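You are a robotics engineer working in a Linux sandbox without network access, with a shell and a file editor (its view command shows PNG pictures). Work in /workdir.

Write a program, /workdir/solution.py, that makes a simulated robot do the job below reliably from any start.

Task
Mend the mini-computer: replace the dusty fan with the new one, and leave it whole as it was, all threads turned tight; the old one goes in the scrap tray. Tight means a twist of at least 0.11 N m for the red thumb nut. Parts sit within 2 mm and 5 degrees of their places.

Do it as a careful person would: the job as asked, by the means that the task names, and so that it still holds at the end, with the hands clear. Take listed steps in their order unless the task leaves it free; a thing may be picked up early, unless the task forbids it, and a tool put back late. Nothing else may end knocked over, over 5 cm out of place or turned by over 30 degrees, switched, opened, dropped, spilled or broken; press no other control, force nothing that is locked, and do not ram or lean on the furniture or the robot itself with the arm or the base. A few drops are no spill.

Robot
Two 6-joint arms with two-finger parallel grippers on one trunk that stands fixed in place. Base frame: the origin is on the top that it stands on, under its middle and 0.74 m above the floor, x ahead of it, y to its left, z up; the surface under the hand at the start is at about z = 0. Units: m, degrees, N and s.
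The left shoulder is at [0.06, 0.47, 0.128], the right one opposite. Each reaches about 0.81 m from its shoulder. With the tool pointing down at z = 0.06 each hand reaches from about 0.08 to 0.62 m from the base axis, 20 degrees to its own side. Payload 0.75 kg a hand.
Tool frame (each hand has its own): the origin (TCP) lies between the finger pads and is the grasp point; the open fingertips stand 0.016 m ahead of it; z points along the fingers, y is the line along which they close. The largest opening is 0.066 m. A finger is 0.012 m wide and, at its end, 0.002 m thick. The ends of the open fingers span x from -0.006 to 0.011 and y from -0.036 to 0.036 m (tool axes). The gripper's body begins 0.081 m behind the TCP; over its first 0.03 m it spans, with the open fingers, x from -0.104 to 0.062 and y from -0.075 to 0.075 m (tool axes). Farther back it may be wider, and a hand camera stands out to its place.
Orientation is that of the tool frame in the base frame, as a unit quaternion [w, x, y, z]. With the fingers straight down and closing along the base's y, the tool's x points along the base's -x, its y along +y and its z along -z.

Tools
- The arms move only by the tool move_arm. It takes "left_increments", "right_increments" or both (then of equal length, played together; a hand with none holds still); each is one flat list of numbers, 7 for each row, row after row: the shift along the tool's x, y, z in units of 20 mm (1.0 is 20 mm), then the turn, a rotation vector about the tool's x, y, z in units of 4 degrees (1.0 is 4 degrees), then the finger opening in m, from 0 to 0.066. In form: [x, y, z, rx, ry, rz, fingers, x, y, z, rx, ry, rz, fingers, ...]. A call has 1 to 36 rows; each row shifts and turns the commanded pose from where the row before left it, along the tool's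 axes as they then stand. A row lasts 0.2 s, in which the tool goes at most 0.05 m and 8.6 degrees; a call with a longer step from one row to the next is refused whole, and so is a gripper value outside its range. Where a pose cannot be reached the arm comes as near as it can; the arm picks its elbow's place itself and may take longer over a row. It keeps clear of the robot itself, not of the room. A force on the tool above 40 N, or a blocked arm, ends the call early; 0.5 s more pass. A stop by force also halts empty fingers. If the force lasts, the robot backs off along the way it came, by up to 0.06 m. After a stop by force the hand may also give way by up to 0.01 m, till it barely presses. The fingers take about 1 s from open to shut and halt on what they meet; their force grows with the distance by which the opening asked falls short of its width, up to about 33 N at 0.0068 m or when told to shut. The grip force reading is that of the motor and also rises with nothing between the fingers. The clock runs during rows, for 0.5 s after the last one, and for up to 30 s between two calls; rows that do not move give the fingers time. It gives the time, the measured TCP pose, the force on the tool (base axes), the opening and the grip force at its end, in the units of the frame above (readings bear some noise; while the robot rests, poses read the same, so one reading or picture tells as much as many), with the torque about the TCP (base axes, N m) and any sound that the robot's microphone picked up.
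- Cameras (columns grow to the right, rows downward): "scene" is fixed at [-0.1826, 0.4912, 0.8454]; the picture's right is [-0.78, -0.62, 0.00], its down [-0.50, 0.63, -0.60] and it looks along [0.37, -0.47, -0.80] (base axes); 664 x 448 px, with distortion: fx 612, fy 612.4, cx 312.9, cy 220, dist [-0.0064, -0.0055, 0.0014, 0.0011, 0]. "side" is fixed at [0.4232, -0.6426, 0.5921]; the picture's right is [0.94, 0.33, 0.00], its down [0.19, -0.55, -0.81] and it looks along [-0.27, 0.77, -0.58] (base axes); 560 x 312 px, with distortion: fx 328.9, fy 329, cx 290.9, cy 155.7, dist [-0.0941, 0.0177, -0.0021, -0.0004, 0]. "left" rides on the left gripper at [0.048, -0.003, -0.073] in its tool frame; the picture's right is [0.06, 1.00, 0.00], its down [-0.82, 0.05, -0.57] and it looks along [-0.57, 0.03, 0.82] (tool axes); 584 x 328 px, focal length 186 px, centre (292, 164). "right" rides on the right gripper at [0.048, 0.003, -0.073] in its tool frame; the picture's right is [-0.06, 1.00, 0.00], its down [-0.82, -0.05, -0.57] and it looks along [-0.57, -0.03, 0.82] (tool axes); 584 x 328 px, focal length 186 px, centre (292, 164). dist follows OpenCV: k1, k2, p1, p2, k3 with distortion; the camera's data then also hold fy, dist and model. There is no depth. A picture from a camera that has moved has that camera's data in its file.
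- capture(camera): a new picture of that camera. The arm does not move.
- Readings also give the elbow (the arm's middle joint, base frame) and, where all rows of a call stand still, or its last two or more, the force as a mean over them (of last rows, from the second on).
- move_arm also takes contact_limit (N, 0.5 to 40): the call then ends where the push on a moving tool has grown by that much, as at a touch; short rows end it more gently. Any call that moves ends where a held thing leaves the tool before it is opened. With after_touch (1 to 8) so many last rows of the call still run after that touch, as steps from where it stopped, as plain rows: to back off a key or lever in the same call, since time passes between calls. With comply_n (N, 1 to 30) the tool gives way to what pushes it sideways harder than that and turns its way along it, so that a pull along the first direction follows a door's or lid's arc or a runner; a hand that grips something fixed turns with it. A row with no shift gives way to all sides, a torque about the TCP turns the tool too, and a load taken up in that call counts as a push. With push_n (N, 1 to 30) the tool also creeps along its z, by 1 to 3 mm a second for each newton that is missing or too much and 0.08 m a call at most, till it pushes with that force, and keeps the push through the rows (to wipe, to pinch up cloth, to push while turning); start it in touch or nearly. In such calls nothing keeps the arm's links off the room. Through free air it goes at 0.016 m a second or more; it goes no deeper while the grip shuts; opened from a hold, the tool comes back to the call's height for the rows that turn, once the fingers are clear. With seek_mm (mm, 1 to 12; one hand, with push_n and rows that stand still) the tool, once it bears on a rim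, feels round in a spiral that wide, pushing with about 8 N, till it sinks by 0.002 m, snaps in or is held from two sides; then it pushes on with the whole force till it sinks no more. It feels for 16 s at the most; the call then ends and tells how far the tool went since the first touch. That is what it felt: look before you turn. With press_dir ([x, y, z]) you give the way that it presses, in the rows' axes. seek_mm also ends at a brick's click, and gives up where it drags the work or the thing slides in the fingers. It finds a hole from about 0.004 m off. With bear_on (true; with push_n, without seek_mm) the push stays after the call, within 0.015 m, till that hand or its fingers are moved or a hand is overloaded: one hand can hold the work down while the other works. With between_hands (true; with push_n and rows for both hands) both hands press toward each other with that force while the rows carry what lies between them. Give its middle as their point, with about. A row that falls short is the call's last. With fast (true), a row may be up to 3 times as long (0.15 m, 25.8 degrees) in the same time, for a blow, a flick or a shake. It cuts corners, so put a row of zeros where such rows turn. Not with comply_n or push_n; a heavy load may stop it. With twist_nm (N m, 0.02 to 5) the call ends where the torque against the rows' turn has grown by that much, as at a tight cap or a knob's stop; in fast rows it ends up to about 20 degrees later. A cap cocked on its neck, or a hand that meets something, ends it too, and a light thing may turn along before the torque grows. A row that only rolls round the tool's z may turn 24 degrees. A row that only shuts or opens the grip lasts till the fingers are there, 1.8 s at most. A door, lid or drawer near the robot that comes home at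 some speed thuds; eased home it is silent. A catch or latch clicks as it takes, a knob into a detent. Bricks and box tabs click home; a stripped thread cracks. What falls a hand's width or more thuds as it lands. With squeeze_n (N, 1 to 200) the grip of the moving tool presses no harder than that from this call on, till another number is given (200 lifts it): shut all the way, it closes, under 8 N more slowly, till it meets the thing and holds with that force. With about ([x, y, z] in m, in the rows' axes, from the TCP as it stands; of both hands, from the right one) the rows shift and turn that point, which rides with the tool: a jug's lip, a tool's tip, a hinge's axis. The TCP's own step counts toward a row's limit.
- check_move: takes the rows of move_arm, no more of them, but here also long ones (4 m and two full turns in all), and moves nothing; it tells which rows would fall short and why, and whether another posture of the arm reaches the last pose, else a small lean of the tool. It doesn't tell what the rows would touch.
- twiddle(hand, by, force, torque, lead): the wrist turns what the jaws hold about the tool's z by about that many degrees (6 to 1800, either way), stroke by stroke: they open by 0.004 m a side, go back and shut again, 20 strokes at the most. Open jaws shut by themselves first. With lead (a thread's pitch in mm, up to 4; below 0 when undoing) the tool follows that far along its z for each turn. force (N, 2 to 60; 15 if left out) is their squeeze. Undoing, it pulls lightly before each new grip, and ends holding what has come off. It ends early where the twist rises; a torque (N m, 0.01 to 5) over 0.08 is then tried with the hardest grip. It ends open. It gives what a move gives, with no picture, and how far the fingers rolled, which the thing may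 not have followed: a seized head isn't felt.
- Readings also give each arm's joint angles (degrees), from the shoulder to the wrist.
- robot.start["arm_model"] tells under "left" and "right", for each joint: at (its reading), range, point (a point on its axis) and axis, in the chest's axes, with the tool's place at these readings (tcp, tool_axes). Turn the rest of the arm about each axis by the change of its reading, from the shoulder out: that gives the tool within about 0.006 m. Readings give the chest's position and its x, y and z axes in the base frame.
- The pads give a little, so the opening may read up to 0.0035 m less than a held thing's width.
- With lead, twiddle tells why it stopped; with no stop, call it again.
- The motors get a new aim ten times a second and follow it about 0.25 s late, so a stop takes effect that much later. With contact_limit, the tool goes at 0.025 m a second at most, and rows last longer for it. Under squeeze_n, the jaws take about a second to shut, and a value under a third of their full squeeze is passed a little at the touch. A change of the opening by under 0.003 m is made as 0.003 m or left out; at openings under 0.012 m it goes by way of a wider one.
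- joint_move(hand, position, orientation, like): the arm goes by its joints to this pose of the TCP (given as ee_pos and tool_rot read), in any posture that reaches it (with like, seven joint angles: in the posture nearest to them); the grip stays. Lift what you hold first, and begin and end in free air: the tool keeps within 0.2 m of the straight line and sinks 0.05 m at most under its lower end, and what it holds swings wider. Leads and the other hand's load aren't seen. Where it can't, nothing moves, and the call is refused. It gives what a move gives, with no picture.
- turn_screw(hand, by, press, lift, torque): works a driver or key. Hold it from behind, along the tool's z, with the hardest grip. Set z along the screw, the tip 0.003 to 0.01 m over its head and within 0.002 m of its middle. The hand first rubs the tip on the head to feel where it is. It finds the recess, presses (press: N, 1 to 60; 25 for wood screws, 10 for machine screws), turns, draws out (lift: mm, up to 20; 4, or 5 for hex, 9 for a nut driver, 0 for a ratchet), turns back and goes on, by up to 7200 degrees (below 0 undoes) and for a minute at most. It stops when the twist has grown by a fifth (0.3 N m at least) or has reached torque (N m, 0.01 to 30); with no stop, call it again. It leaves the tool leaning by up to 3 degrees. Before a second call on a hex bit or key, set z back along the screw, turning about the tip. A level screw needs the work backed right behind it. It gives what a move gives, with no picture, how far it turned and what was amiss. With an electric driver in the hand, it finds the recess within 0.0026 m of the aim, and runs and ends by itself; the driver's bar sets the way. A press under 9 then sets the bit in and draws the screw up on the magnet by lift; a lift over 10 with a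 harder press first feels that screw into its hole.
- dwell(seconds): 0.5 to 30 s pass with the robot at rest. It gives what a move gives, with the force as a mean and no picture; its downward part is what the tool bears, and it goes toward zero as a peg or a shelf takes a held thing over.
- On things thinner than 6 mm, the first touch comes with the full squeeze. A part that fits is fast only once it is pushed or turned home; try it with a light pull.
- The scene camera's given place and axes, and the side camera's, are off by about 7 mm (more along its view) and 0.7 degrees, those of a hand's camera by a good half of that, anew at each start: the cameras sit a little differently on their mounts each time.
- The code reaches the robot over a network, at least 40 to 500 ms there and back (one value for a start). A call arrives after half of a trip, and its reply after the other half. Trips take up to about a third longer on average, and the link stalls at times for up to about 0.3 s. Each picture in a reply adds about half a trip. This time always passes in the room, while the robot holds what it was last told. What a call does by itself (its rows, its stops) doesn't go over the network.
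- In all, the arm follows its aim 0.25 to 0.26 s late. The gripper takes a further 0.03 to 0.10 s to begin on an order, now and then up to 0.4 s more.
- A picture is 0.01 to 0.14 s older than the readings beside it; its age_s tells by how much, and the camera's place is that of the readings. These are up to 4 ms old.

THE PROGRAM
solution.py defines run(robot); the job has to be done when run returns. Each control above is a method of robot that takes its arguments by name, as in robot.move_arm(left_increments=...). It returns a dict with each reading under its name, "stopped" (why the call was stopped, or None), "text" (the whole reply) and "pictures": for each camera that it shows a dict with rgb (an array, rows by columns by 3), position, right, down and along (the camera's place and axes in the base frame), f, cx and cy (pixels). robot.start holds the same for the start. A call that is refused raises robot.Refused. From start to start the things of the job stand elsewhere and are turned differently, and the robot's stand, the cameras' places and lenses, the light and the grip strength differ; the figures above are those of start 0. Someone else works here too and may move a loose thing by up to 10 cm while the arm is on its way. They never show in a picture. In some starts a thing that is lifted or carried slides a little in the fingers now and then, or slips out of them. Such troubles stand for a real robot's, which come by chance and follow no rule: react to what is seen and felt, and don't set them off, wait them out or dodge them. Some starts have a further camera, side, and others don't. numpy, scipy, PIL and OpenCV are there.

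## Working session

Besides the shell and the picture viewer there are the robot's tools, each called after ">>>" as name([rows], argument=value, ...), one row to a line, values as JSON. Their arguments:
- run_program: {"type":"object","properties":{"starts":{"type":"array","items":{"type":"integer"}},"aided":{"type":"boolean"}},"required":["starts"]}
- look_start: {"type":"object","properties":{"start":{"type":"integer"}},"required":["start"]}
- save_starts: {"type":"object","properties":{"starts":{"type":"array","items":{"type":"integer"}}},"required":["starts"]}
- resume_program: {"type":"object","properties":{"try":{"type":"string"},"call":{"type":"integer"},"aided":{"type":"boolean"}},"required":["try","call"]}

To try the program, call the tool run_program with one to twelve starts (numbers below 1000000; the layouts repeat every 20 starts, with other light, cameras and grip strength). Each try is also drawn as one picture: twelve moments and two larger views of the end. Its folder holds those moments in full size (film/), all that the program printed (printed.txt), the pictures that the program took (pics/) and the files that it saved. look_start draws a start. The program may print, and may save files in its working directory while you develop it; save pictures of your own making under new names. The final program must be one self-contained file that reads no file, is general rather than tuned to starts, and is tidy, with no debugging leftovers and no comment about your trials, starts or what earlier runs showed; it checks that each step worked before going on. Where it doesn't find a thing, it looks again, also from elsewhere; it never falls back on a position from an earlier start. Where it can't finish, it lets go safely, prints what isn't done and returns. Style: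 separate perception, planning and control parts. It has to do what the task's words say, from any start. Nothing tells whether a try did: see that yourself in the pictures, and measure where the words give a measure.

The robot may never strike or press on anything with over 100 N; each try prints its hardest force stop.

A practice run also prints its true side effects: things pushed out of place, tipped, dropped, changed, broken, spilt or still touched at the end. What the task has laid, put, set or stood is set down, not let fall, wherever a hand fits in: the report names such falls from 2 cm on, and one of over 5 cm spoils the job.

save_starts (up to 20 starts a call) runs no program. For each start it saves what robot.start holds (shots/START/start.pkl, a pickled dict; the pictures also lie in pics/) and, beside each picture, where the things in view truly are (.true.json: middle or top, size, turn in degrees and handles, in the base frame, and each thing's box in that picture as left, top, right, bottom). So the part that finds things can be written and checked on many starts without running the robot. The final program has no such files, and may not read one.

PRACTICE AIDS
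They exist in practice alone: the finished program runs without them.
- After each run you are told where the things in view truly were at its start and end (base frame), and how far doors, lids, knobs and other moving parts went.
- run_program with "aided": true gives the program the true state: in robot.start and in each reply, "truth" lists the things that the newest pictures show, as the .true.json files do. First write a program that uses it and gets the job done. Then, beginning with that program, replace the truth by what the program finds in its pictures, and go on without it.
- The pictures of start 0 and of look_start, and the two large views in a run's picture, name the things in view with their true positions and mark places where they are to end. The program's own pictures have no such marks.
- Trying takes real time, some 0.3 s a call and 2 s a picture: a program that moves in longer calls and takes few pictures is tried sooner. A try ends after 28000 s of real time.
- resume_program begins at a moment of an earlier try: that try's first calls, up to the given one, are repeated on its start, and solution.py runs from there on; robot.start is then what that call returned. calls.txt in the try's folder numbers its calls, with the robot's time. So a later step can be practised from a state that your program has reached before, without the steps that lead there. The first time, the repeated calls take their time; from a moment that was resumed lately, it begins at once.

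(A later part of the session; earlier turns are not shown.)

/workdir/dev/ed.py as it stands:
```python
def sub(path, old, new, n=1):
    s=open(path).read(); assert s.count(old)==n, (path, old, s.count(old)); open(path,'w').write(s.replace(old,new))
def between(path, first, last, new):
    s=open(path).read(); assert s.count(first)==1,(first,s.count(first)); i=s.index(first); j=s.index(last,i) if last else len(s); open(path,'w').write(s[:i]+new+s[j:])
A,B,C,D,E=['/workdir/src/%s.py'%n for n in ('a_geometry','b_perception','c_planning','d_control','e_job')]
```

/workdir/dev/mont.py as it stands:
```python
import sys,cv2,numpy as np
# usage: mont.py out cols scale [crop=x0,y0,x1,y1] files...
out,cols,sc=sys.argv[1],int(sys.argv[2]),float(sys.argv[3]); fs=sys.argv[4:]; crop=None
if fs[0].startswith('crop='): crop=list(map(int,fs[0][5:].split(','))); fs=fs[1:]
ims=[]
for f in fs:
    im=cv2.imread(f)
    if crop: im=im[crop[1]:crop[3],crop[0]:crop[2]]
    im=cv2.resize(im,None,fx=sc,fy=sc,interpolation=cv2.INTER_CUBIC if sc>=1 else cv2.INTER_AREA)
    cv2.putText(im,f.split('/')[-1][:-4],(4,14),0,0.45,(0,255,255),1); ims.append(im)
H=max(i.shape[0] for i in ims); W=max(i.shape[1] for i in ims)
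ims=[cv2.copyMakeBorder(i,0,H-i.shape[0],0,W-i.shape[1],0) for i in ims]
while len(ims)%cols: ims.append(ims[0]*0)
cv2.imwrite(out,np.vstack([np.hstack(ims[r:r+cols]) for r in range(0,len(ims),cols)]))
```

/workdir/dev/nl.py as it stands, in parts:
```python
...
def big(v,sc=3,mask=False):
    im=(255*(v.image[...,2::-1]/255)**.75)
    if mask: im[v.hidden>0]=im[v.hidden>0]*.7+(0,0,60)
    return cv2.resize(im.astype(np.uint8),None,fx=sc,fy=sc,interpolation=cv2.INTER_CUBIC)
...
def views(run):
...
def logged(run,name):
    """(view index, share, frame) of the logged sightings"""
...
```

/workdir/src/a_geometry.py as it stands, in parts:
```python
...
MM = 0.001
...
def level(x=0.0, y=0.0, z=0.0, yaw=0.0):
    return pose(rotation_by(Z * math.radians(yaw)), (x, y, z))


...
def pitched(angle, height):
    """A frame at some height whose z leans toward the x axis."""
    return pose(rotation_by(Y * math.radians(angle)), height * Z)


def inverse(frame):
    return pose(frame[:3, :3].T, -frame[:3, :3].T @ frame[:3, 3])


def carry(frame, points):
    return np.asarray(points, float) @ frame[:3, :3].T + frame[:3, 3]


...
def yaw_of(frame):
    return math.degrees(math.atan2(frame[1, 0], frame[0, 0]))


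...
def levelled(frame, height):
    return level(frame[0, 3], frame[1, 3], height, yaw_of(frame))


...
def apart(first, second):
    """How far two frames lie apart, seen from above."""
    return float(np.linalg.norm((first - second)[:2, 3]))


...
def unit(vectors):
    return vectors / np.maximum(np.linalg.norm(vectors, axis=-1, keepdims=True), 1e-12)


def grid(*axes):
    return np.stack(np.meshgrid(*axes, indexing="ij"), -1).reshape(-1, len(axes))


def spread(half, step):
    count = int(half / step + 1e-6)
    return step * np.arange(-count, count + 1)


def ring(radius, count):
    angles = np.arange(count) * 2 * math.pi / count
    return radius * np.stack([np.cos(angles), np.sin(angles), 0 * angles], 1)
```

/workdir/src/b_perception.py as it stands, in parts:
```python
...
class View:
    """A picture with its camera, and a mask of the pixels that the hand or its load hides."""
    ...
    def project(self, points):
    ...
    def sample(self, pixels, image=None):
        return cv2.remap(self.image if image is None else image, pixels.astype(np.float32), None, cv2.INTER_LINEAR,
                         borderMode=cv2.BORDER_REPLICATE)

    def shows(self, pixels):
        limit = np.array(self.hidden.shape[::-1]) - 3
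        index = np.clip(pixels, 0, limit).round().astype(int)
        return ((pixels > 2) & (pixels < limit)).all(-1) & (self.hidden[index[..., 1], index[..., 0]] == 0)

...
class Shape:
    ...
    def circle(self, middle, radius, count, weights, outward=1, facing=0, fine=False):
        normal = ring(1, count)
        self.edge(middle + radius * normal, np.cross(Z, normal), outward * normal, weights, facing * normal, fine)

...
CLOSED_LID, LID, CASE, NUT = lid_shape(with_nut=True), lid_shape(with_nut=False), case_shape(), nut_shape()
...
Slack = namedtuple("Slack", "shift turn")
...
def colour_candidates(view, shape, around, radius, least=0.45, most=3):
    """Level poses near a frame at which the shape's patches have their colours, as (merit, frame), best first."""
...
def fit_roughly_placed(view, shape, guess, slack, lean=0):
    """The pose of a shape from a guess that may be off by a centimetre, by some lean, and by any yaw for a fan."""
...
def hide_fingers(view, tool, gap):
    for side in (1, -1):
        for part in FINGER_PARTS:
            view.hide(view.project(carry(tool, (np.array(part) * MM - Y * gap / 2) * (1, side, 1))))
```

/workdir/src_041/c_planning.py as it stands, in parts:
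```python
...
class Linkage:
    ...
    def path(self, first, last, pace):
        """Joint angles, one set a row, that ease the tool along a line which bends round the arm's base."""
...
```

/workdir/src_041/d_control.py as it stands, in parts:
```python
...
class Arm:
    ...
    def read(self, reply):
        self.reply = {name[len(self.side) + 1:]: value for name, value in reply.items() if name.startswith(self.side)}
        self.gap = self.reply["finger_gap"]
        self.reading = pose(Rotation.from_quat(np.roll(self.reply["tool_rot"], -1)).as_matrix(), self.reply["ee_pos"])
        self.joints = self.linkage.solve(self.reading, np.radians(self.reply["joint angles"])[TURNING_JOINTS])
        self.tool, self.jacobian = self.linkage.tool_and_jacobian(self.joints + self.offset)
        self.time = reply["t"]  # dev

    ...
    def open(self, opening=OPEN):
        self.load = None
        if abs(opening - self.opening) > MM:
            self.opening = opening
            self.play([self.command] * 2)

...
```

View /workdir/pics/z.png

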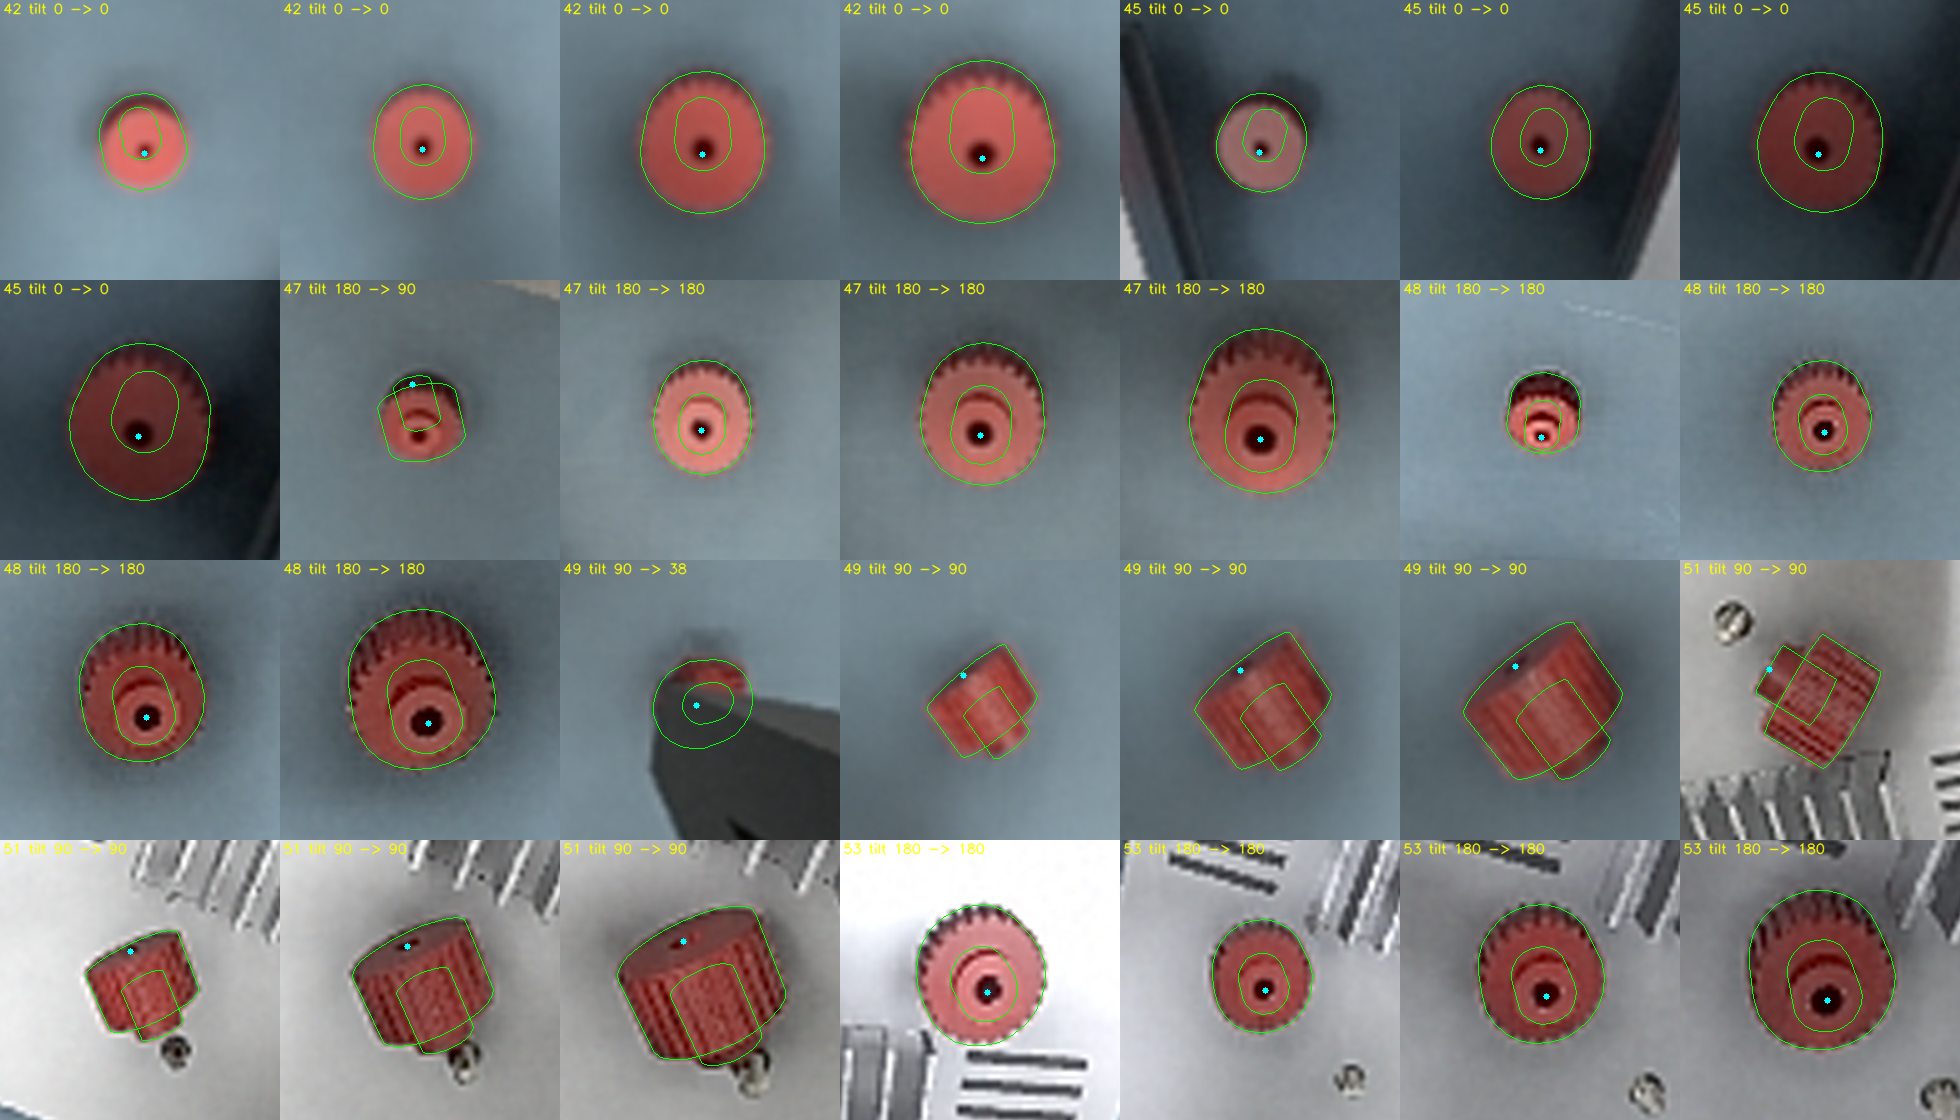

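```bash
cd /workdir && cat > dev/t63.py <<'EOF'
exec(open('/workdir/dev/nl.py').read())
import os
data=[]
for d in sorted(glob.glob('/workdir/runs/0[23]*/views.pkl')):
    run=d.split('/')[-2]
    if not os.path.exists('/workdir/runs/%s/out.txt'%run): continue
    L=logged(run,'thumb nut')
    if run.startswith('028'):
        V=pickle.load(open(d,'rb'))
        for v in V[-4:]:
            t=next((t for t in v['truth'] if 'nut' in t['name']),None)
            if t and int(run[-2:]) in (42,45,47,48,49,51,53): data.append((run,v,level(*t['centre'][:2]),t['tilt']))
        continue
    if not L: continue
    V=pickle.load(open(d,'rb'))
    for i,s,T in L:
        t=next((t for t in V[i]['truth'] if 'nut' in t['name']),None)
        if s>.6: data.append((run,V[i],T,t['tilt'] if t else None))
pickle.dump(data,open('/workdir/dev/nuts.pkl','wb')); print(len(data)); import collections; print(collections.Counter(d[3] for d in data))
EOF
python3 dev/t63.py
cat > dev/reg.py <<'EOF'
NUT_RESTS = {0: 10 * MM, 38: 10.7 * MM, 90: 9.8 * MM, 180: 6 * MM}
P=dict(hw=.3,thr=.3,soft=.15,band=9,R=9.6,H=5.5,hs=.6,bh=15,bl=1.5)
def disc(size): return cv2.getStructuringElement(cv2.MORPH_ELLIPSE,(size,size))
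def nut_at(view, place):
    solids=[np.vstack([ring(radius, 24) + z * Z for z in ends]) * MM for radius, ends in ((P['R'], (-P['H'], P['H'])), (4.5, (-10, 0)))]
    middle = view.project(carry(place, 0.010 * Z))
    scale = view.focal[0] / np.linalg.norm(carry(inverse(view.camera), .01*Z + place[:3, 3])[2]) * 0.4 * MM
    pixels = middle + scale * grid(spread(64, 1), spread(64, 1)).reshape(129, 129, 2)[..., ::-1]
    red, green = np.moveaxis(np.log(view.sample(pixels)[..., :2] + 8), -1, 0)
    redness = np.clip((red - green - P['thr']) / P['soft'], -1, 1) * view.shows(pixels)
    redness = redness.astype(np.float32)
    if P['bh']: holes = np.tanh(cv2.GaussianBlur(cv2.morphologyEx(red,cv2.MORPH_BLACKHAT,disc(P['bh'])),(0,0),P['bl']) / P['hs'])
    else: holes = np.tanh((cv2.GaussianBlur(red, (0, 0), 6) - cv2.GaussianBlur(red, (0, 0), 2)) / P['hs'])
    best = {}
    for tilt, height in NUT_RESTS.items():
        for yaw in range(0, 360 if tilt % 180 else 1, 10):
            frame = place @ level(yaw=yaw) @ pitched(tilt, height)
            centre = view.project(frame[:3, 3])
            mask = np.zeros((89, 89), np.uint8)
            for solid in solids:
                cv2.fillConvexPoly(mask, cv2.convexHull((8 * ((view.project(carry(frame, solid)) - centre) / scale + 44)).astype(np.int32)), 1, shift=3)
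            inner = cv2.erode(mask, disc(P['band'])); outer = cv2.dilate(mask, disc(P['band']))
            kernel = (2.0 * mask - inner - outer).astype(np.float32)
            scores = cv2.matchTemplate(redness, kernel / abs(kernel).sum(), cv2.TM_CCORR)
            up = frame[:3, 2] @ unit(view.camera[:3, 3] - frame[:3, 3])
            x, y = ((view.project(carry(frame, Z * (0.006 if up > 0 else -0.010))) - centre) / scale + 44).round().astype(int).clip(0,88)
            hole = holes[y:y + 41, x:x + 41]
            total = scores + P['hw'] * hole
            i, j = np.unravel_index(total.argmax(), total.shape)
            if tilt not in best or total[i, j] > best[tilt][0]:
                pixel = middle + scale * (np.array([j, i]) - 20)
                ray = view.camera[:3, :3] @ np.r_[(pixel - view.centre) / view.focal, 1]
                point = view.camera[:3, 3] + ray * (frame[2, 3] - view.camera[2, 3]) / ray[2]
                best[tilt] = (total[i, j], scores[i, j], hole[i, j], level(*point[:2], place[2, 3], yaw + yaw_of(place)))
    return best
def draw_nut(v,tilt,T,sc=5):
    im=big(v,sc); F=T@pitched(tilt,NUT_RESTS[tilt])
    for solid in [np.vstack([ring(radius, 24) + z * Z for z in ends]) * MM for radius, ends in ((P['R'], (-P['H'], P['H'])), (4.5, (-10, 0)))]:
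        cv2.polylines(im,[cv2.convexHull(((v.project(carry(F,solid))+.5)*sc).astype(np.int32))],True,(0,255,0),1)
    up = F[:3, 2] @ unit(v.camera[:3, 3] - F[:3, 3])
    cv2.circle(im,tuple(((v.project(carry(F,Z*(.006 if up>0 else -.01)))+.5)*sc).astype(int)),3,(255,255,0),-1)
    return im
def mkview(d):
    v=View(d['picture']); v.camera=d['camera']; hide_fingers(v,d['tool'],d['gap']); return v
EOF
cat > dev/t64.py <<'EOF'
exec(open('/workdir/dev/nl.py').read()); exec(open('/workdir/dev/reg.py').read())
data=pickle.load(open('/workdir/dev/nuts.pkl','rb')); base=dict(P)
C=[]
for run,d,T,tilt in data:
    v=mkview(d); g=colour_candidates(v,NUT,levelled(T,.05 if run[-2:] in('51','53') and run[:3]=='028' else (T[2,3]>.03)*.05),.13)
    C.append(g[0][1] if g else None)
print('no candidate',sum(c is None for c in C))
for ch in eval(sys.argv[1]):
    P.update(base); P.update(ch); M={0:[],90:[],180:[]}; S=[]; E=[]
    for (run,d,T,tilt),g in zip(data,C):
        if g is None: continue
        r=nut_at(mkview(d),g); tilt=tilt or 0; tilt=min(r,key=lambda k:abs(k-tilt))
        M.setdefault(tilt,[]).append(r[tilt][0]-max(x[0] for k,x in r.items() if k!=tilt)); S.append(r[tilt][0])
        if run[:3]!='028': E.append(apart(r[0][3],T))
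    print(ch,*['\n  %d: %s'%(k,np.percentile(m,[0,2,10,25,50])) for k,m in M.items()],'\n  score',np.percentile(S,[0,1,10,50]),'vs edges mm',np.percentile(E,[50,90,99])*1000,flush=True)
EOF
python3 dev/t64.py "[dict(bh=0),{},dict(hw=.5),dict(thr=.2),dict(thr=.2,R=9.8,H=5.7),dict(band=7),dict(hs=1.0,hw=.5)]"
```

```text
274
Counter({0: 254, 180: 12, 90: 8})
no candidate 0
{'bh': 0} 
  0: [-0.08  0.    0.03  0.08  0.12] 
  90: [-0.04 -0.    0.14  0.26  0.33] 
  180: [-0.02 -0.01  0.03  0.08  0.11] 
  score [0.3  0.78 0.97 1.06] vs edges mm [0.39 0.62 3.34]
{} 
  0: [-0.11 -0.04 -0.    0.04  0.08] 
  90: [0.01 0.04 0.13 0.24 0.27] 
  180: [-0.03 -0.02  0.03  0.08  0.09] 
  score [0.3  0.8  1.01 1.09] vs edges mm [0.4  0.66 3.34]
{'hw': 0.5} 
  0: [-0.1  -0.03  0.02  0.06  0.11] 
  90: [0.05 0.07 0.12 0.23 0.31] 
  180: [-0.    0.    0.03  0.08  0.1 ] 
  score [0.35 0.91 1.2  1.28] vs edges mm [0.39 0.63 3.34]
{'thr': 0.2} 
  0: [-0.02  0.03  0.07  0.11  0.15] 
  90: [0.02 0.03 0.06 0.09 0.22] 
  180: [-0.04 -0.03 -0.    0.03  0.06] 
  score [0.31 0.74 0.96 1.08] vs edges mm [0.4  0.66 3.35]
{'thr': 0.2, 'R': 9.8, 'H': 5.7} 
  0: [-0.13 -0.05 -0.01  0.04  0.08] 
  90: [0.04 0.05 0.12 0.18 0.27] 
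  180: [-0.02 -0.02  0.    0.08  0.1 ] 
  score [0.32 0.8  1.01 1.08] vs edges mm [0.39 0.63 3.35]
{'band': 7} 
  0: [-0.15 -0.07 -0.01  0.04  0.1 ] 
  90: [-0.01  0.03  0.16  0.25  0.28] 
  180: [-0.01  0.    0.03  0.09  0.12] 
  score [0.25 0.75 0.92 1.02] vs edges mm [0.4  0.66 3.34]
{'hs': 1.0, 'hw': 0.5} 
  0: [-0.06  0.01  0.05  0.1   0.15] 
  90: [0.01 0.04 0.13 0.24 0.27] 
  180: [0.01 0.01 0.03 0.08 0.11] 
  score [0.3  0.85 1.11 1.22] vs edges mm [0.38 0.61 3.3 ]
```

```bash
cd /workdir && python3 - <<'EOF'
exec(open('/workdir/dev/ed.py').read())
R='/workdir/dev/reg.py'
sub(R,"bl=1.5)","bl=1.5,same=0,norm=0)")
sub(R,"    best = {}\n","""    if P['norm']:
        holes = cv2.GaussianBlur(cv2.morphologyEx(red,cv2.MORPH_BLACKHAT,disc(P['bh'])),(0,0),P['bl']); holes = holes/(holes[44:85,44:85].max()+P['norm'])
    best = {}
""")
sub(R,"frame = place @ level(yaw=yaw) @ pitched(tilt, height)","frame = place @ level(yaw=yaw) @ pitched(tilt, .01 if P['same'] else height)")
T='/workdir/dev/t64.py'
sub(T,"M.setdefault(tilt,[])","M.setdefault(tilt+(np.linalg.norm((d['camera']-T)[:3,3])<.135),[])")
sub(T,"M={0:[],90:[],180:[]}","M={}")
sub(T,"""'\\n  %d: %s'%(k,np.percentile(m,[0,2,10,25,50])) for k,m in M.items()""","""'\\n  %d (%d): %s'%(k,len(m),np.percentile(m,[0,2,10,25,50])) for k,m in sorted(M.items())""")
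EOF
python3 dev/t64.py "[dict(same=1,hs=1.,hw=.5),dict(same=1,norm=.2,hw=.4),dict(same=1,norm=.2,hw=.4,bl=2.5),dict(same=1,norm=.2,hw=.4,band=13),dict(same=1,norm=.2,hw=.4,thr=.25,soft=.25),dict(same=0,norm=.2,hw=.4,thr=.25,soft=.25)]"
```

```text
no candidate 0
{'same': 1, 'hs': 1.0, 'hw': 0.5} 
  0 (157): [0.06 0.06 0.07 0.09 0.13] 
  1 (97): [0.04 0.06 0.08 0.13 0.18] 
  90 (8): [0.01 0.04 0.13 0.24 0.28] 
  180 (11): [-0.02 -0.02 -0.    0.01  0.02] 
  181 (1): [0.04 0.04 0.04 0.04 0.04] 
  score [0.3  0.86 1.09 1.21] vs edges mm [0.38 0.61 3.3 ]
{'same': 1, 'norm': 0.2, 'hw': 0.4} 
  0 (157): [0.06 0.08 0.1  0.12 0.15] 
  1 (97): [0.08 0.1  0.12 0.16 0.2 ] 
  90 (8): [0.08 0.1  0.15 0.23 0.33] 
  180 (11): [-0.01 -0.01 -0.    0.01  0.03] 
  181 (1): [0.07 0.07 0.07 0.07 0.07] 
  score [0.39 0.86 1.05 1.13] vs edges mm [0.37 0.58 3.3 ]
{'same': 1, 'norm': 0.2, 'hw': 0.4, 'bl': 2.5} 
  0 (157): [0.05 0.06 0.08 0.11 0.14] 
  1 (97): [0.07 0.1  0.12 0.15 0.17] 
  90 (8): [0.06 0.08 0.15 0.23 0.32] 
  180 (11): [-0.06 -0.05 -0.    0.01  0.02] 
  181 (1): [0.07 0.07 0.07 0.07 0.07] 
  score [0.36 0.85 1.04 1.12] vs edges mm [0.37 0.59 3.3 ]
{'same': 1, 'norm': 0.2, 'hw': 0.4, 'band': 13} 
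  0 (157): [0.06 0.07 0.09 0.11 0.14] 
  1 (97): [0.07 0.08 0.12 0.14 0.19] 
  90 (8): [0.11 0.11 0.12 0.18 0.3 ] 
  180 (11): [-0.   -0.   -0.    0.01  0.01] 
  181 (1): [0.06 0.06 0.06 0.06 0.06] 
  score [0.43 0.92 1.13 1.2 ] vs edges mm [0.36 0.56 3.3 ]
{'same': 1, 'norm': 0.2, 'hw': 0.4, 'thr': 0.25, 'soft': 0.25} 
  0 (157): [0.07 0.08 0.09 0.12 0.15] 
  1 (97): [0.09 0.1  0.13 0.17 0.2 ] 
  90 (8): [0.1  0.1  0.11 0.14 0.27] 
  180 (11): [-0.01 -0.01 -0.01  0.01  0.02] 
  181 (1): [0.08 0.08 0.08 0.08 0.08] 
  score [0.38 0.76 0.98 1.09] vs edges mm [0.34 0.57 3.3 ]
{'same': 0, 'norm': 0.2, 'hw': 0.4, 'thr': 0.25, 'soft': 0.25} 
  0 (157): [0.05 0.07 0.1  0.13 0.18] 
  1 (97): [0.05 0.09 0.14 0.17 0.22] 
  90 (8): [0.11 0.11 0.11 0.13 0.27] 
  180 (11): [-0.01 -0.01  0.01  0.04  0.09] 
  181 (1): [0.16 0.16 0.16 0.16 0.16] 
  score [0.38 0.76 0.98 1.09] vs edges mm [0.34 0.57 3.3 ]
```

```bash
cd /workdir && md5sum solution.py && diff -rq src src_041; cat > dev/t65.py <<'EOF'
exec(open('/workdir/dev/nl.py').read()); exec(open('/workdir/dev/reg.py').read())
data=pickle.load(open('/workdir/dev/nuts.pkl','rb')); P.update(same=1,hw=0,thr=.25,soft=.25)
out={}
for run,d,T,tilt in data:
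    if tilt==90: continue
    v=mkview(d); h=.05 if run[-2:] in('51','53') and run[:3]=='028' else (T[2,3]>.03)*.05
    g=colour_candidates(v,NUT,levelled(T,h),.13)[0][1]; F=nut_at(v,g)[0][3]
    pts=grid(spread(2,.2),spread(2,.2),[0])*MM; zs=np.arange(0,14,.25)*MM
    c=v.project(carry(F,.016*Z)); px=c+grid(spread(7,.1),spread(7,.1)).reshape(141,141,2)
    red=np.log(v.sample(px)[...,0]+8); r=cv2.GaussianBlur(red,(0,0),10); i,j=np.unravel_index(r[20:-20,20:-20].argmin(),(101,101)); p=px[i+20,j+20]
    line=v.project(carry(F,(.01+zs)[:,None]*Z)); k=np.linalg.norm(line-p,axis=1).argmin()
    dist=np.linalg.norm((d['camera']-T)[:3,3]); out.setdefault((tilt or 0,round(dist/.03)*.03),[]).append(zs[k]/MM)
for k in sorted(out): print(k,len(out[k]),np.percentile(out[k],[0,5,50,95,100]))
EOF
python3 dev/t65.py
```

```text
484494c8a68dd49dbfdf112d98ea3ff1  solution.py
Files src/a_geometry.py and src_041/a_geometry.py differ
(0, 0.12) 97 [4.25 4.7  5.25 6.25 6.75]
(0, 0.15) 91 [3.75 4.   5.25 6.   6.25]
(0, 0.18) 15 [3.5  3.67 4.5  6.07 8.  ]
(0, 0.21) 49 [3.   3.5  4.5  5.15 5.75]
(0, 0.24) 2 [3.5 3.5 3.5 3.5 3.5]
(180, 0.12) 1 [9.25 9.25 9.25 9.25 9.25]
(180, 0.15) 3 [9.25 9.28 9.5  9.72 9.75]
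(180, 0.18) 1 [9.75 9.75 9.75 9.75 9.75]
(180, 0.21) 4 [7.5  7.65 8.75 9.   9.  ]
(180, 0.24) 3 [0.   0.7  7.   8.35 8.5 ]
```

```bash
cd /workdir && sed -i 's/Z \* (0.006 if up > 0 else -0.010)/Z * (0.0052 if up > 0 else -0.0092)/' dev/reg.py && python3 dev/t64.py "[dict(same=1,norm=.2,hw=.4),dict(same=1,norm=.2,hw=.4,thr=.25,soft=.25),dict(same=0,norm=.2,hw=.4,thr=.25,soft=.25),dict(same=0,norm=.2,hw=.4,thr=.27,soft=.2),dict(same=0,norm=.2,hw=.5,thr=.27,soft=.2,bl=1.)]"
```

```text
no candidate 0
{'same': 1, 'norm': 0.2, 'hw': 0.4} 
  0 (157): [0.04 0.05 0.07 0.09 0.12] 
  1 (97): [0.02 0.04 0.07 0.1  0.14] 
  90 (8): [0.07 0.09 0.16 0.22 0.25] 
  180 (11): [0.01 0.01 0.02 0.02 0.05] 
  181 (1): [0.1 0.1 0.1 0.1 0.1] 
  score [0.37 0.82 1.04 1.14] vs edges mm [0.4  0.65 3.34]
{'same': 1, 'norm': 0.2, 'hw': 0.4, 'thr': 0.25, 'soft': 0.25} 
  0 (157): [0.04 0.05 0.07 0.09 0.11] 
  1 (97): [0.02 0.05 0.08 0.11 0.14] 
  90 (8): [0.1  0.1  0.11 0.13 0.19] 
  180 (11): [0.01 0.02 0.02 0.04 0.08] 
  181 (1): [0.14 0.14 0.14 0.14 0.14] 
  score [0.37 0.73 0.99 1.09] vs edges mm [0.4  0.64 3.34]
{'same': 0, 'norm': 0.2, 'hw': 0.4, 'thr': 0.25, 'soft': 0.25} 
  0 (157): [0.04 0.06 0.08 0.11 0.14] 
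  1 (97): [0.   0.03 0.08 0.12 0.17] 
  90 (8): [0.1  0.1  0.11 0.13 0.19] 
  180 (11): [0.04 0.04 0.04 0.07 0.13] 
  181 (1): [0.21 0.21 0.21 0.21 0.21] 
  score [0.37 0.72 0.99 1.09] vs edges mm [0.4  0.64 3.34]
{'same': 0, 'norm': 0.2, 'hw': 0.4, 'thr': 0.27, 'soft': 0.2} 
  0 (157): [0.02 0.04 0.08 0.11 0.14] 
  1 (97): [-0.03  0.01  0.06  0.1   0.16] 
  90 (8): [0.08 0.09 0.14 0.17 0.23] 
  180 (11): [0.05 0.06 0.06 0.08 0.15] 
  181 (1): [0.23 0.23 0.23 0.23 0.23] 
  score [0.37 0.78 1.04 1.12] vs edges mm [0.4  0.64 3.34]
{'same': 0, 'norm': 0.2, 'hw': 0.5, 'thr': 0.27, 'soft': 0.2, 'bl': 1.0} 
  0 (157): [0.03 0.05 0.08 0.12 0.15] 
  1 (97): [-0.03 -0.    0.06  0.11  0.17] 
  90 (8): [0.11 0.11 0.13 0.16 0.18] 
  180 (11): [0.06 0.07 0.07 0.08 0.16] 
  181 (1): [0.21 0.21 0.21 0.21 0.21] 
  score [0.43 0.81 1.13 1.21] vs edges mm [0.4  0.64 3.34]
```

```bash
cd /workdir && cat > dev/t66.py <<'EOF'
exec(open('/workdir/dev/nl.py').read()); exec(open('/workdir/dev/reg.py').read())
P.update(same=0,norm=.2,hw=.4,thr=.24,soft=.25)
STANDING=Slack((20 * MM, 20 * MM, MM), (1, 1, 20))
def pic(path):
    d=json.load(open(path+'.json')); d['rgb']=cv2.imread(path+'.png')[...,::-1]; return d
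print(json.load(open('/workdir/runs/041_start100/pics/379_scene.json')) if glob.glob('/workdir/runs/041_start100/pics/379_scene.json') else sorted(glob.glob('/workdir/runs/041_start100/pics/*.json'))[:12])
for n in ('379_scene','380_side','324_left','338_left','341_left','344_left','368_left','373_left','384_left','391_left'):
    p='/workdir/runs/041_start100/pics/'
    d=json.load(open(p+(n if 'left' in n else '000_'+n[4:])+'.json')); d['rgb']=cv2.imread(p+n+'.png')[...,::-1]; v=View(d)
    for m,g in colour_candidates(v,NUT,level(x=.22),.5,most=8):
        f=fit_roughly_placed(v,NUT,g,STANDING); r=nut_at(v,g)
        print(n,g[:2,3]*1000,'merit %.2f share %.2f'%(m,f.share),' '.join('%d:%.2f'%(k,x[0]) for k,x in r.items()))
EOF
python3 dev/t66.py; python3 dev/mont.py pics/z.png 2 1.3 runs/041_start100/pics/379_scene.png runs/041_start100/pics/380_side.png
```

```text
{'position': [-0.2554, -0.4993, 0.6537], 'right': [0.7534, -0.6576, 0.0], 'down': [-0.3572, -0.4093, -0.8396], 'along': [0.5521, 0.6325, -0.5432], 'f': 621.7, 'cx': 312.9, 'cy': 220.0, 'fy': 622.1, 'dist': [-0.0064, -0.0055, 0.0014, 0.0011, 0], 'model': 'radial', 'age_s': 0.051}
379_scene [516. -74.] merit 1.00 share 0.89 0:0.36 38:0.61 90:0.62 180:0.47
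379_scene [522. 270.] merit 1.00 share 0.72 0:0.34 38:0.46 90:0.59 180:0.35
379_scene [618. 274.] merit 0.97 share 0.57 0:0.31 38:0.43 90:0.51 180:0.32
379_scene [526. -70.] merit 0.96 share 0.91 0:0.39 38:0.64 90:0.64 180:0.49
379_scene [606. 262.] merit 0.95 share 0.52 0:0.26 38:0.49 90:0.59 180:0.38
379_scene [626. 280.] merit 0.93 share 0.56 0:0.30 38:0.38 90:0.41 180:0.32
379_scene [528. 278.] merit 0.93 share 0.73 0:0.34 38:0.45 90:0.59 180:0.35
379_scene [514. 264.] merit 0.90 share 0.72 0:0.35 38:0.45 90:0.60 180:0.36
380_side [600. 262.] merit 0.85 share 0.90 0:0.19 38:0.32 90:0.28 180:0.19
380_side [610. 264.] merit 0.71 share 0.91 0:0.19 38:0.32 90:0.29 180:0.19
380_side [324. 372.] merit 0.67 share 0.67 0:0.11 38:0.13 90:0.15 180:0.08
380_side [604. 272.] merit 0.67 share 0.91 0:0.19 38:0.31 90:0.29 180:0.19
380_side [334. 370.] merit 0.65 share 0.68 0:0.11 38:0.13 90:0.15 180:0.08
380_side [232. 394.] merit 0.64 share 0.74 0:0.14 38:0.15 90:0.13 180:0.14
380_side [592. 256.] merit 0.63 share 0.90 0:0.18 38:0.28 90:0.29 180:0.19
380_side [242. 390.] merit 0.63 share 0.72 0:0.08 38:0.11 90:0.10 180:0.05
324_left [182. 160.] merit 0.82 share 0.75 0:0.75 38:0.95 90:0.70 180:0.70
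324_left [188. 152.] merit 0.77 share 0.75 0:0.67 38:0.86 90:0.59 180:0.58
324_left [288. 262.] merit 0.70 share 0.23 0:0.15 38:0.50 90:0.50 180:0.31
324_left [274. 264.] merit 0.66 share 0.21 0:0.07 38:0.51 90:0.55 180:0.08
324_left [230. 274.] merit 0.66 share 0.16 0:0.17 38:0.32 90:0.58 180:0.16
324_left [240. 272.] merit 0.65 share 0.08 0:0.16 38:0.37 90:0.51 180:0.17
324_left [178. 150.] merit 0.64 share 0.74 0:0.68 38:1.08 90:1.03 180:0.93
324_left [298. 260.] merit 0.64 share 0.23 0:0.30 38:0.55 90:0.47 180:0.29
338_left [178. 152.] merit 1.00 share 0.83 0:0.66 38:0.93 90:0.64 180:0.56
338_left [ 588. -194.] merit 0.96 share 0.70 0:0.34 38:0.38 90:0.36 180:0.36
338_left [ 576. -186.] merit 0.94 share 0.69 0:0.36 38:0.39 90:0.37 180:0.38
338_left [ 568. -178.] merit 0.89 share 0.79 0:0.26 38:0.39 90:0.37 180:0.38
338_left [184. 160.] merit 0.88 share 0.84 0:0.65 38:0.98 90:0.65 180:0.54
338_left [ 596. -200.] merit 0.85 share 0.65 0:0.33 38:0.38 90:0.36 180:0.35
338_left [172. 160.] merit 0.80 share 0.82 0:0.72 38:0.59 90:0.42 180:0.62
338_left [188. 150.] merit 0.77 share 0.82 0:0.41 38:1.31 90:1.45 180:0.40
341_left [180. 152.] merit 1.00 share 0.81 0:0.70 38:0.85 90:0.61 180:0.54
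341_left [186. 160.] merit 0.88 share 0.81 0:0.69 38:0.92 90:0.61 180:0.53
341_left [174. 160.] merit 0.80 share 0.81 0:0.77 38:0.59 90:0.49 180:0.62
341_left [190. 150.] merit 0.80 share 0.81 0:0.42 38:0.74 90:0.68 180:0.38
341_left [632. 224.] merit 0.77 share 0.46 0:0.18 38:0.39 90:0.48 180:0.22
341_left [642. 224.] merit 0.73 share 0.24 0:0.22 38:0.33 90:0.46 180:0.21
341_left [654. 222.] merit 0.69 share 0.41 0:0.26 38:0.33 90:0.45 180:0.21
341_left [314. 270.] merit 0.69 share 0.23 0:0.35 38:0.41 90:0.36 180:0.34
344_left [180. 152.] merit 1.00 share 0.71 0:0.70 38:0.82 90:0.59 180:0.52
344_left [188. 158.] merit 0.92 share 0.72 0:0.69 38:0.79 90:0.60 180:0.51
344_left [190. 148.] merit 0.81 share 0.72 0:0.40 38:0.69 90:0.63 180:0.36
344_left [174. 160.] merit 0.75 share 0.74 0:0.90 38:0.80 90:0.67 180:0.84
344_left [290. 258.] merit 0.71 share 0.17 0:0.22 38:0.58 90:0.62 180:0.21
344_left [302. 262.] merit 0.70 share 0.18 0:0.26 38:0.56 90:0.41 180:0.29
344_left [280. 258.] merit 0.68 share 0.18 0:0.18 38:0.22 90:0.59 180:0.20
344_left [254. 262.] merit 0.66 share 0.15 0:0.06 38:0.27 90:0.38 180:0.09
368_left [248. -46.] merit 0.55 share 0.32 0:0.79 38:0.64 90:0.51 180:0.76
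368_left [  -6. -170.] merit 0.52 share 0.00 0:0.03 38:0.13 90:0.12 180:0.07
368_left [   4. -170.] merit 0.52 share 0.00 0:0.04 38:0.12 90:0.11 180:0.06
368_left [  34. -172.] merit 0.52 share 0.00 0:0.08 38:0.12 90:0.11 180:0.09
368_left [  44. -172.] merit 0.52 share 0.00 0:0.05 38:0.11 90:0.11 180:0.08
368_left [  74. -174.] merit 0.52 share 0.00 0:0.09 38:0.12 90:0.12 180:0.10
368_left [  86. -174.] merit 0.52 share 0.00 0:0.08 38:0.14 90:0.15 180:0.08
368_left [ 114. -176.] merit 0.51 share 0.00 0:0.10 38:0.13 90:0.15 180:0.10
373_left [236. -42.] merit 0.72 share 0.34 0:0.36 38:0.49 90:0.41 180:0.42
373_left [244. -48.] merit 0.68 share 0.44 0:0.37 38:0.35 90:0.41 180:0.30
373_left [246. -38.] merit 0.63 share 0.42 0:0.36 38:0.43 90:0.42 180:0.41
373_left [-42. -86.] merit 0.52 share 0.00 0:0.21 38:0.21 90:0.23 180:0.13
373_left [-34. -80.] merit 0.52 share 0.00 0:0.22 38:0.23 90:0.21 180:0.22
373_left [-24. -74.] merit 0.52 share 0.00 0:0.15 38:0.16 90:0.19 180:0.15
373_left [-14. -68.] merit 0.52 share 0.00 0:0.17 38:0.19 90:0.18 180:0.17
373_left [ -6. -62.] merit 0.52 share 0.00 0:0.15 38:0.19 90:0.19 180:0.18
384_left [246. -48.] merit 0.81 share 0.76 0:0.82 38:0.59 90:0.48 180:0.82
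384_left [222. 446.] merit 0.73 share 0.54 0:0.19 38:0.25 90:0.24 180:0.12
384_left [294. 244.] merit 0.71 share 0.39 0:0.27 38:0.41 90:0.34 180:0.22
384_left [332. 414.] merit 0.69 share 0.50 0:0.25 38:0.28 90:0.21 180:0.26
384_left [218. 434.] merit 0.69 share 0.53 0:0.19 38:0.26 90:0.24 180:0.14
384_left [200. 268.] merit 0.67 share 0.53 0:0.27 38:0.42 90:0.32 180:0.19
384_left [254. -42.] merit 0.64 share 0.78 0:0.77 38:0.57 90:0.44 180:0.74
384_left [330. 404.] merit 0.63 share 0.51 0:0.25 38:0.29 90:0.20 180:0.26
391_left [248. -46.] merit 0.85 share 0.81 0:0.89 38:0.63 90:0.52 180:0.89
391_left [292. 242.] merit 0.71 share 0.38 0:0.30 38:0.45 90:0.35 180:0.23
391_left [336. 430.] merit 0.69 share 0.54 0:0.23 38:0.22 90:0.21 180:0.22
391_left [220. 468.] merit 0.68 share 0.56 0:0.25 38:0.23 90:0.20 180:0.12
391_left [200. 266.] merit 0.67 share 0.32 0:0.30 38:0.38 90:0.36 180:0.21
391_left [218. 458.] merit 0.67 share 0.56 0:0.25 38:0.23 90:0.21 180:0.18
391_left [252. -56.] merit 0.64 share 0.77 0:0.35 38:1.66 90:1.52 180:0.33
391_left [232. 464.] merit 0.62 share 0.56 0:0.14 38:0.10 90:0.26 180:0.06
```

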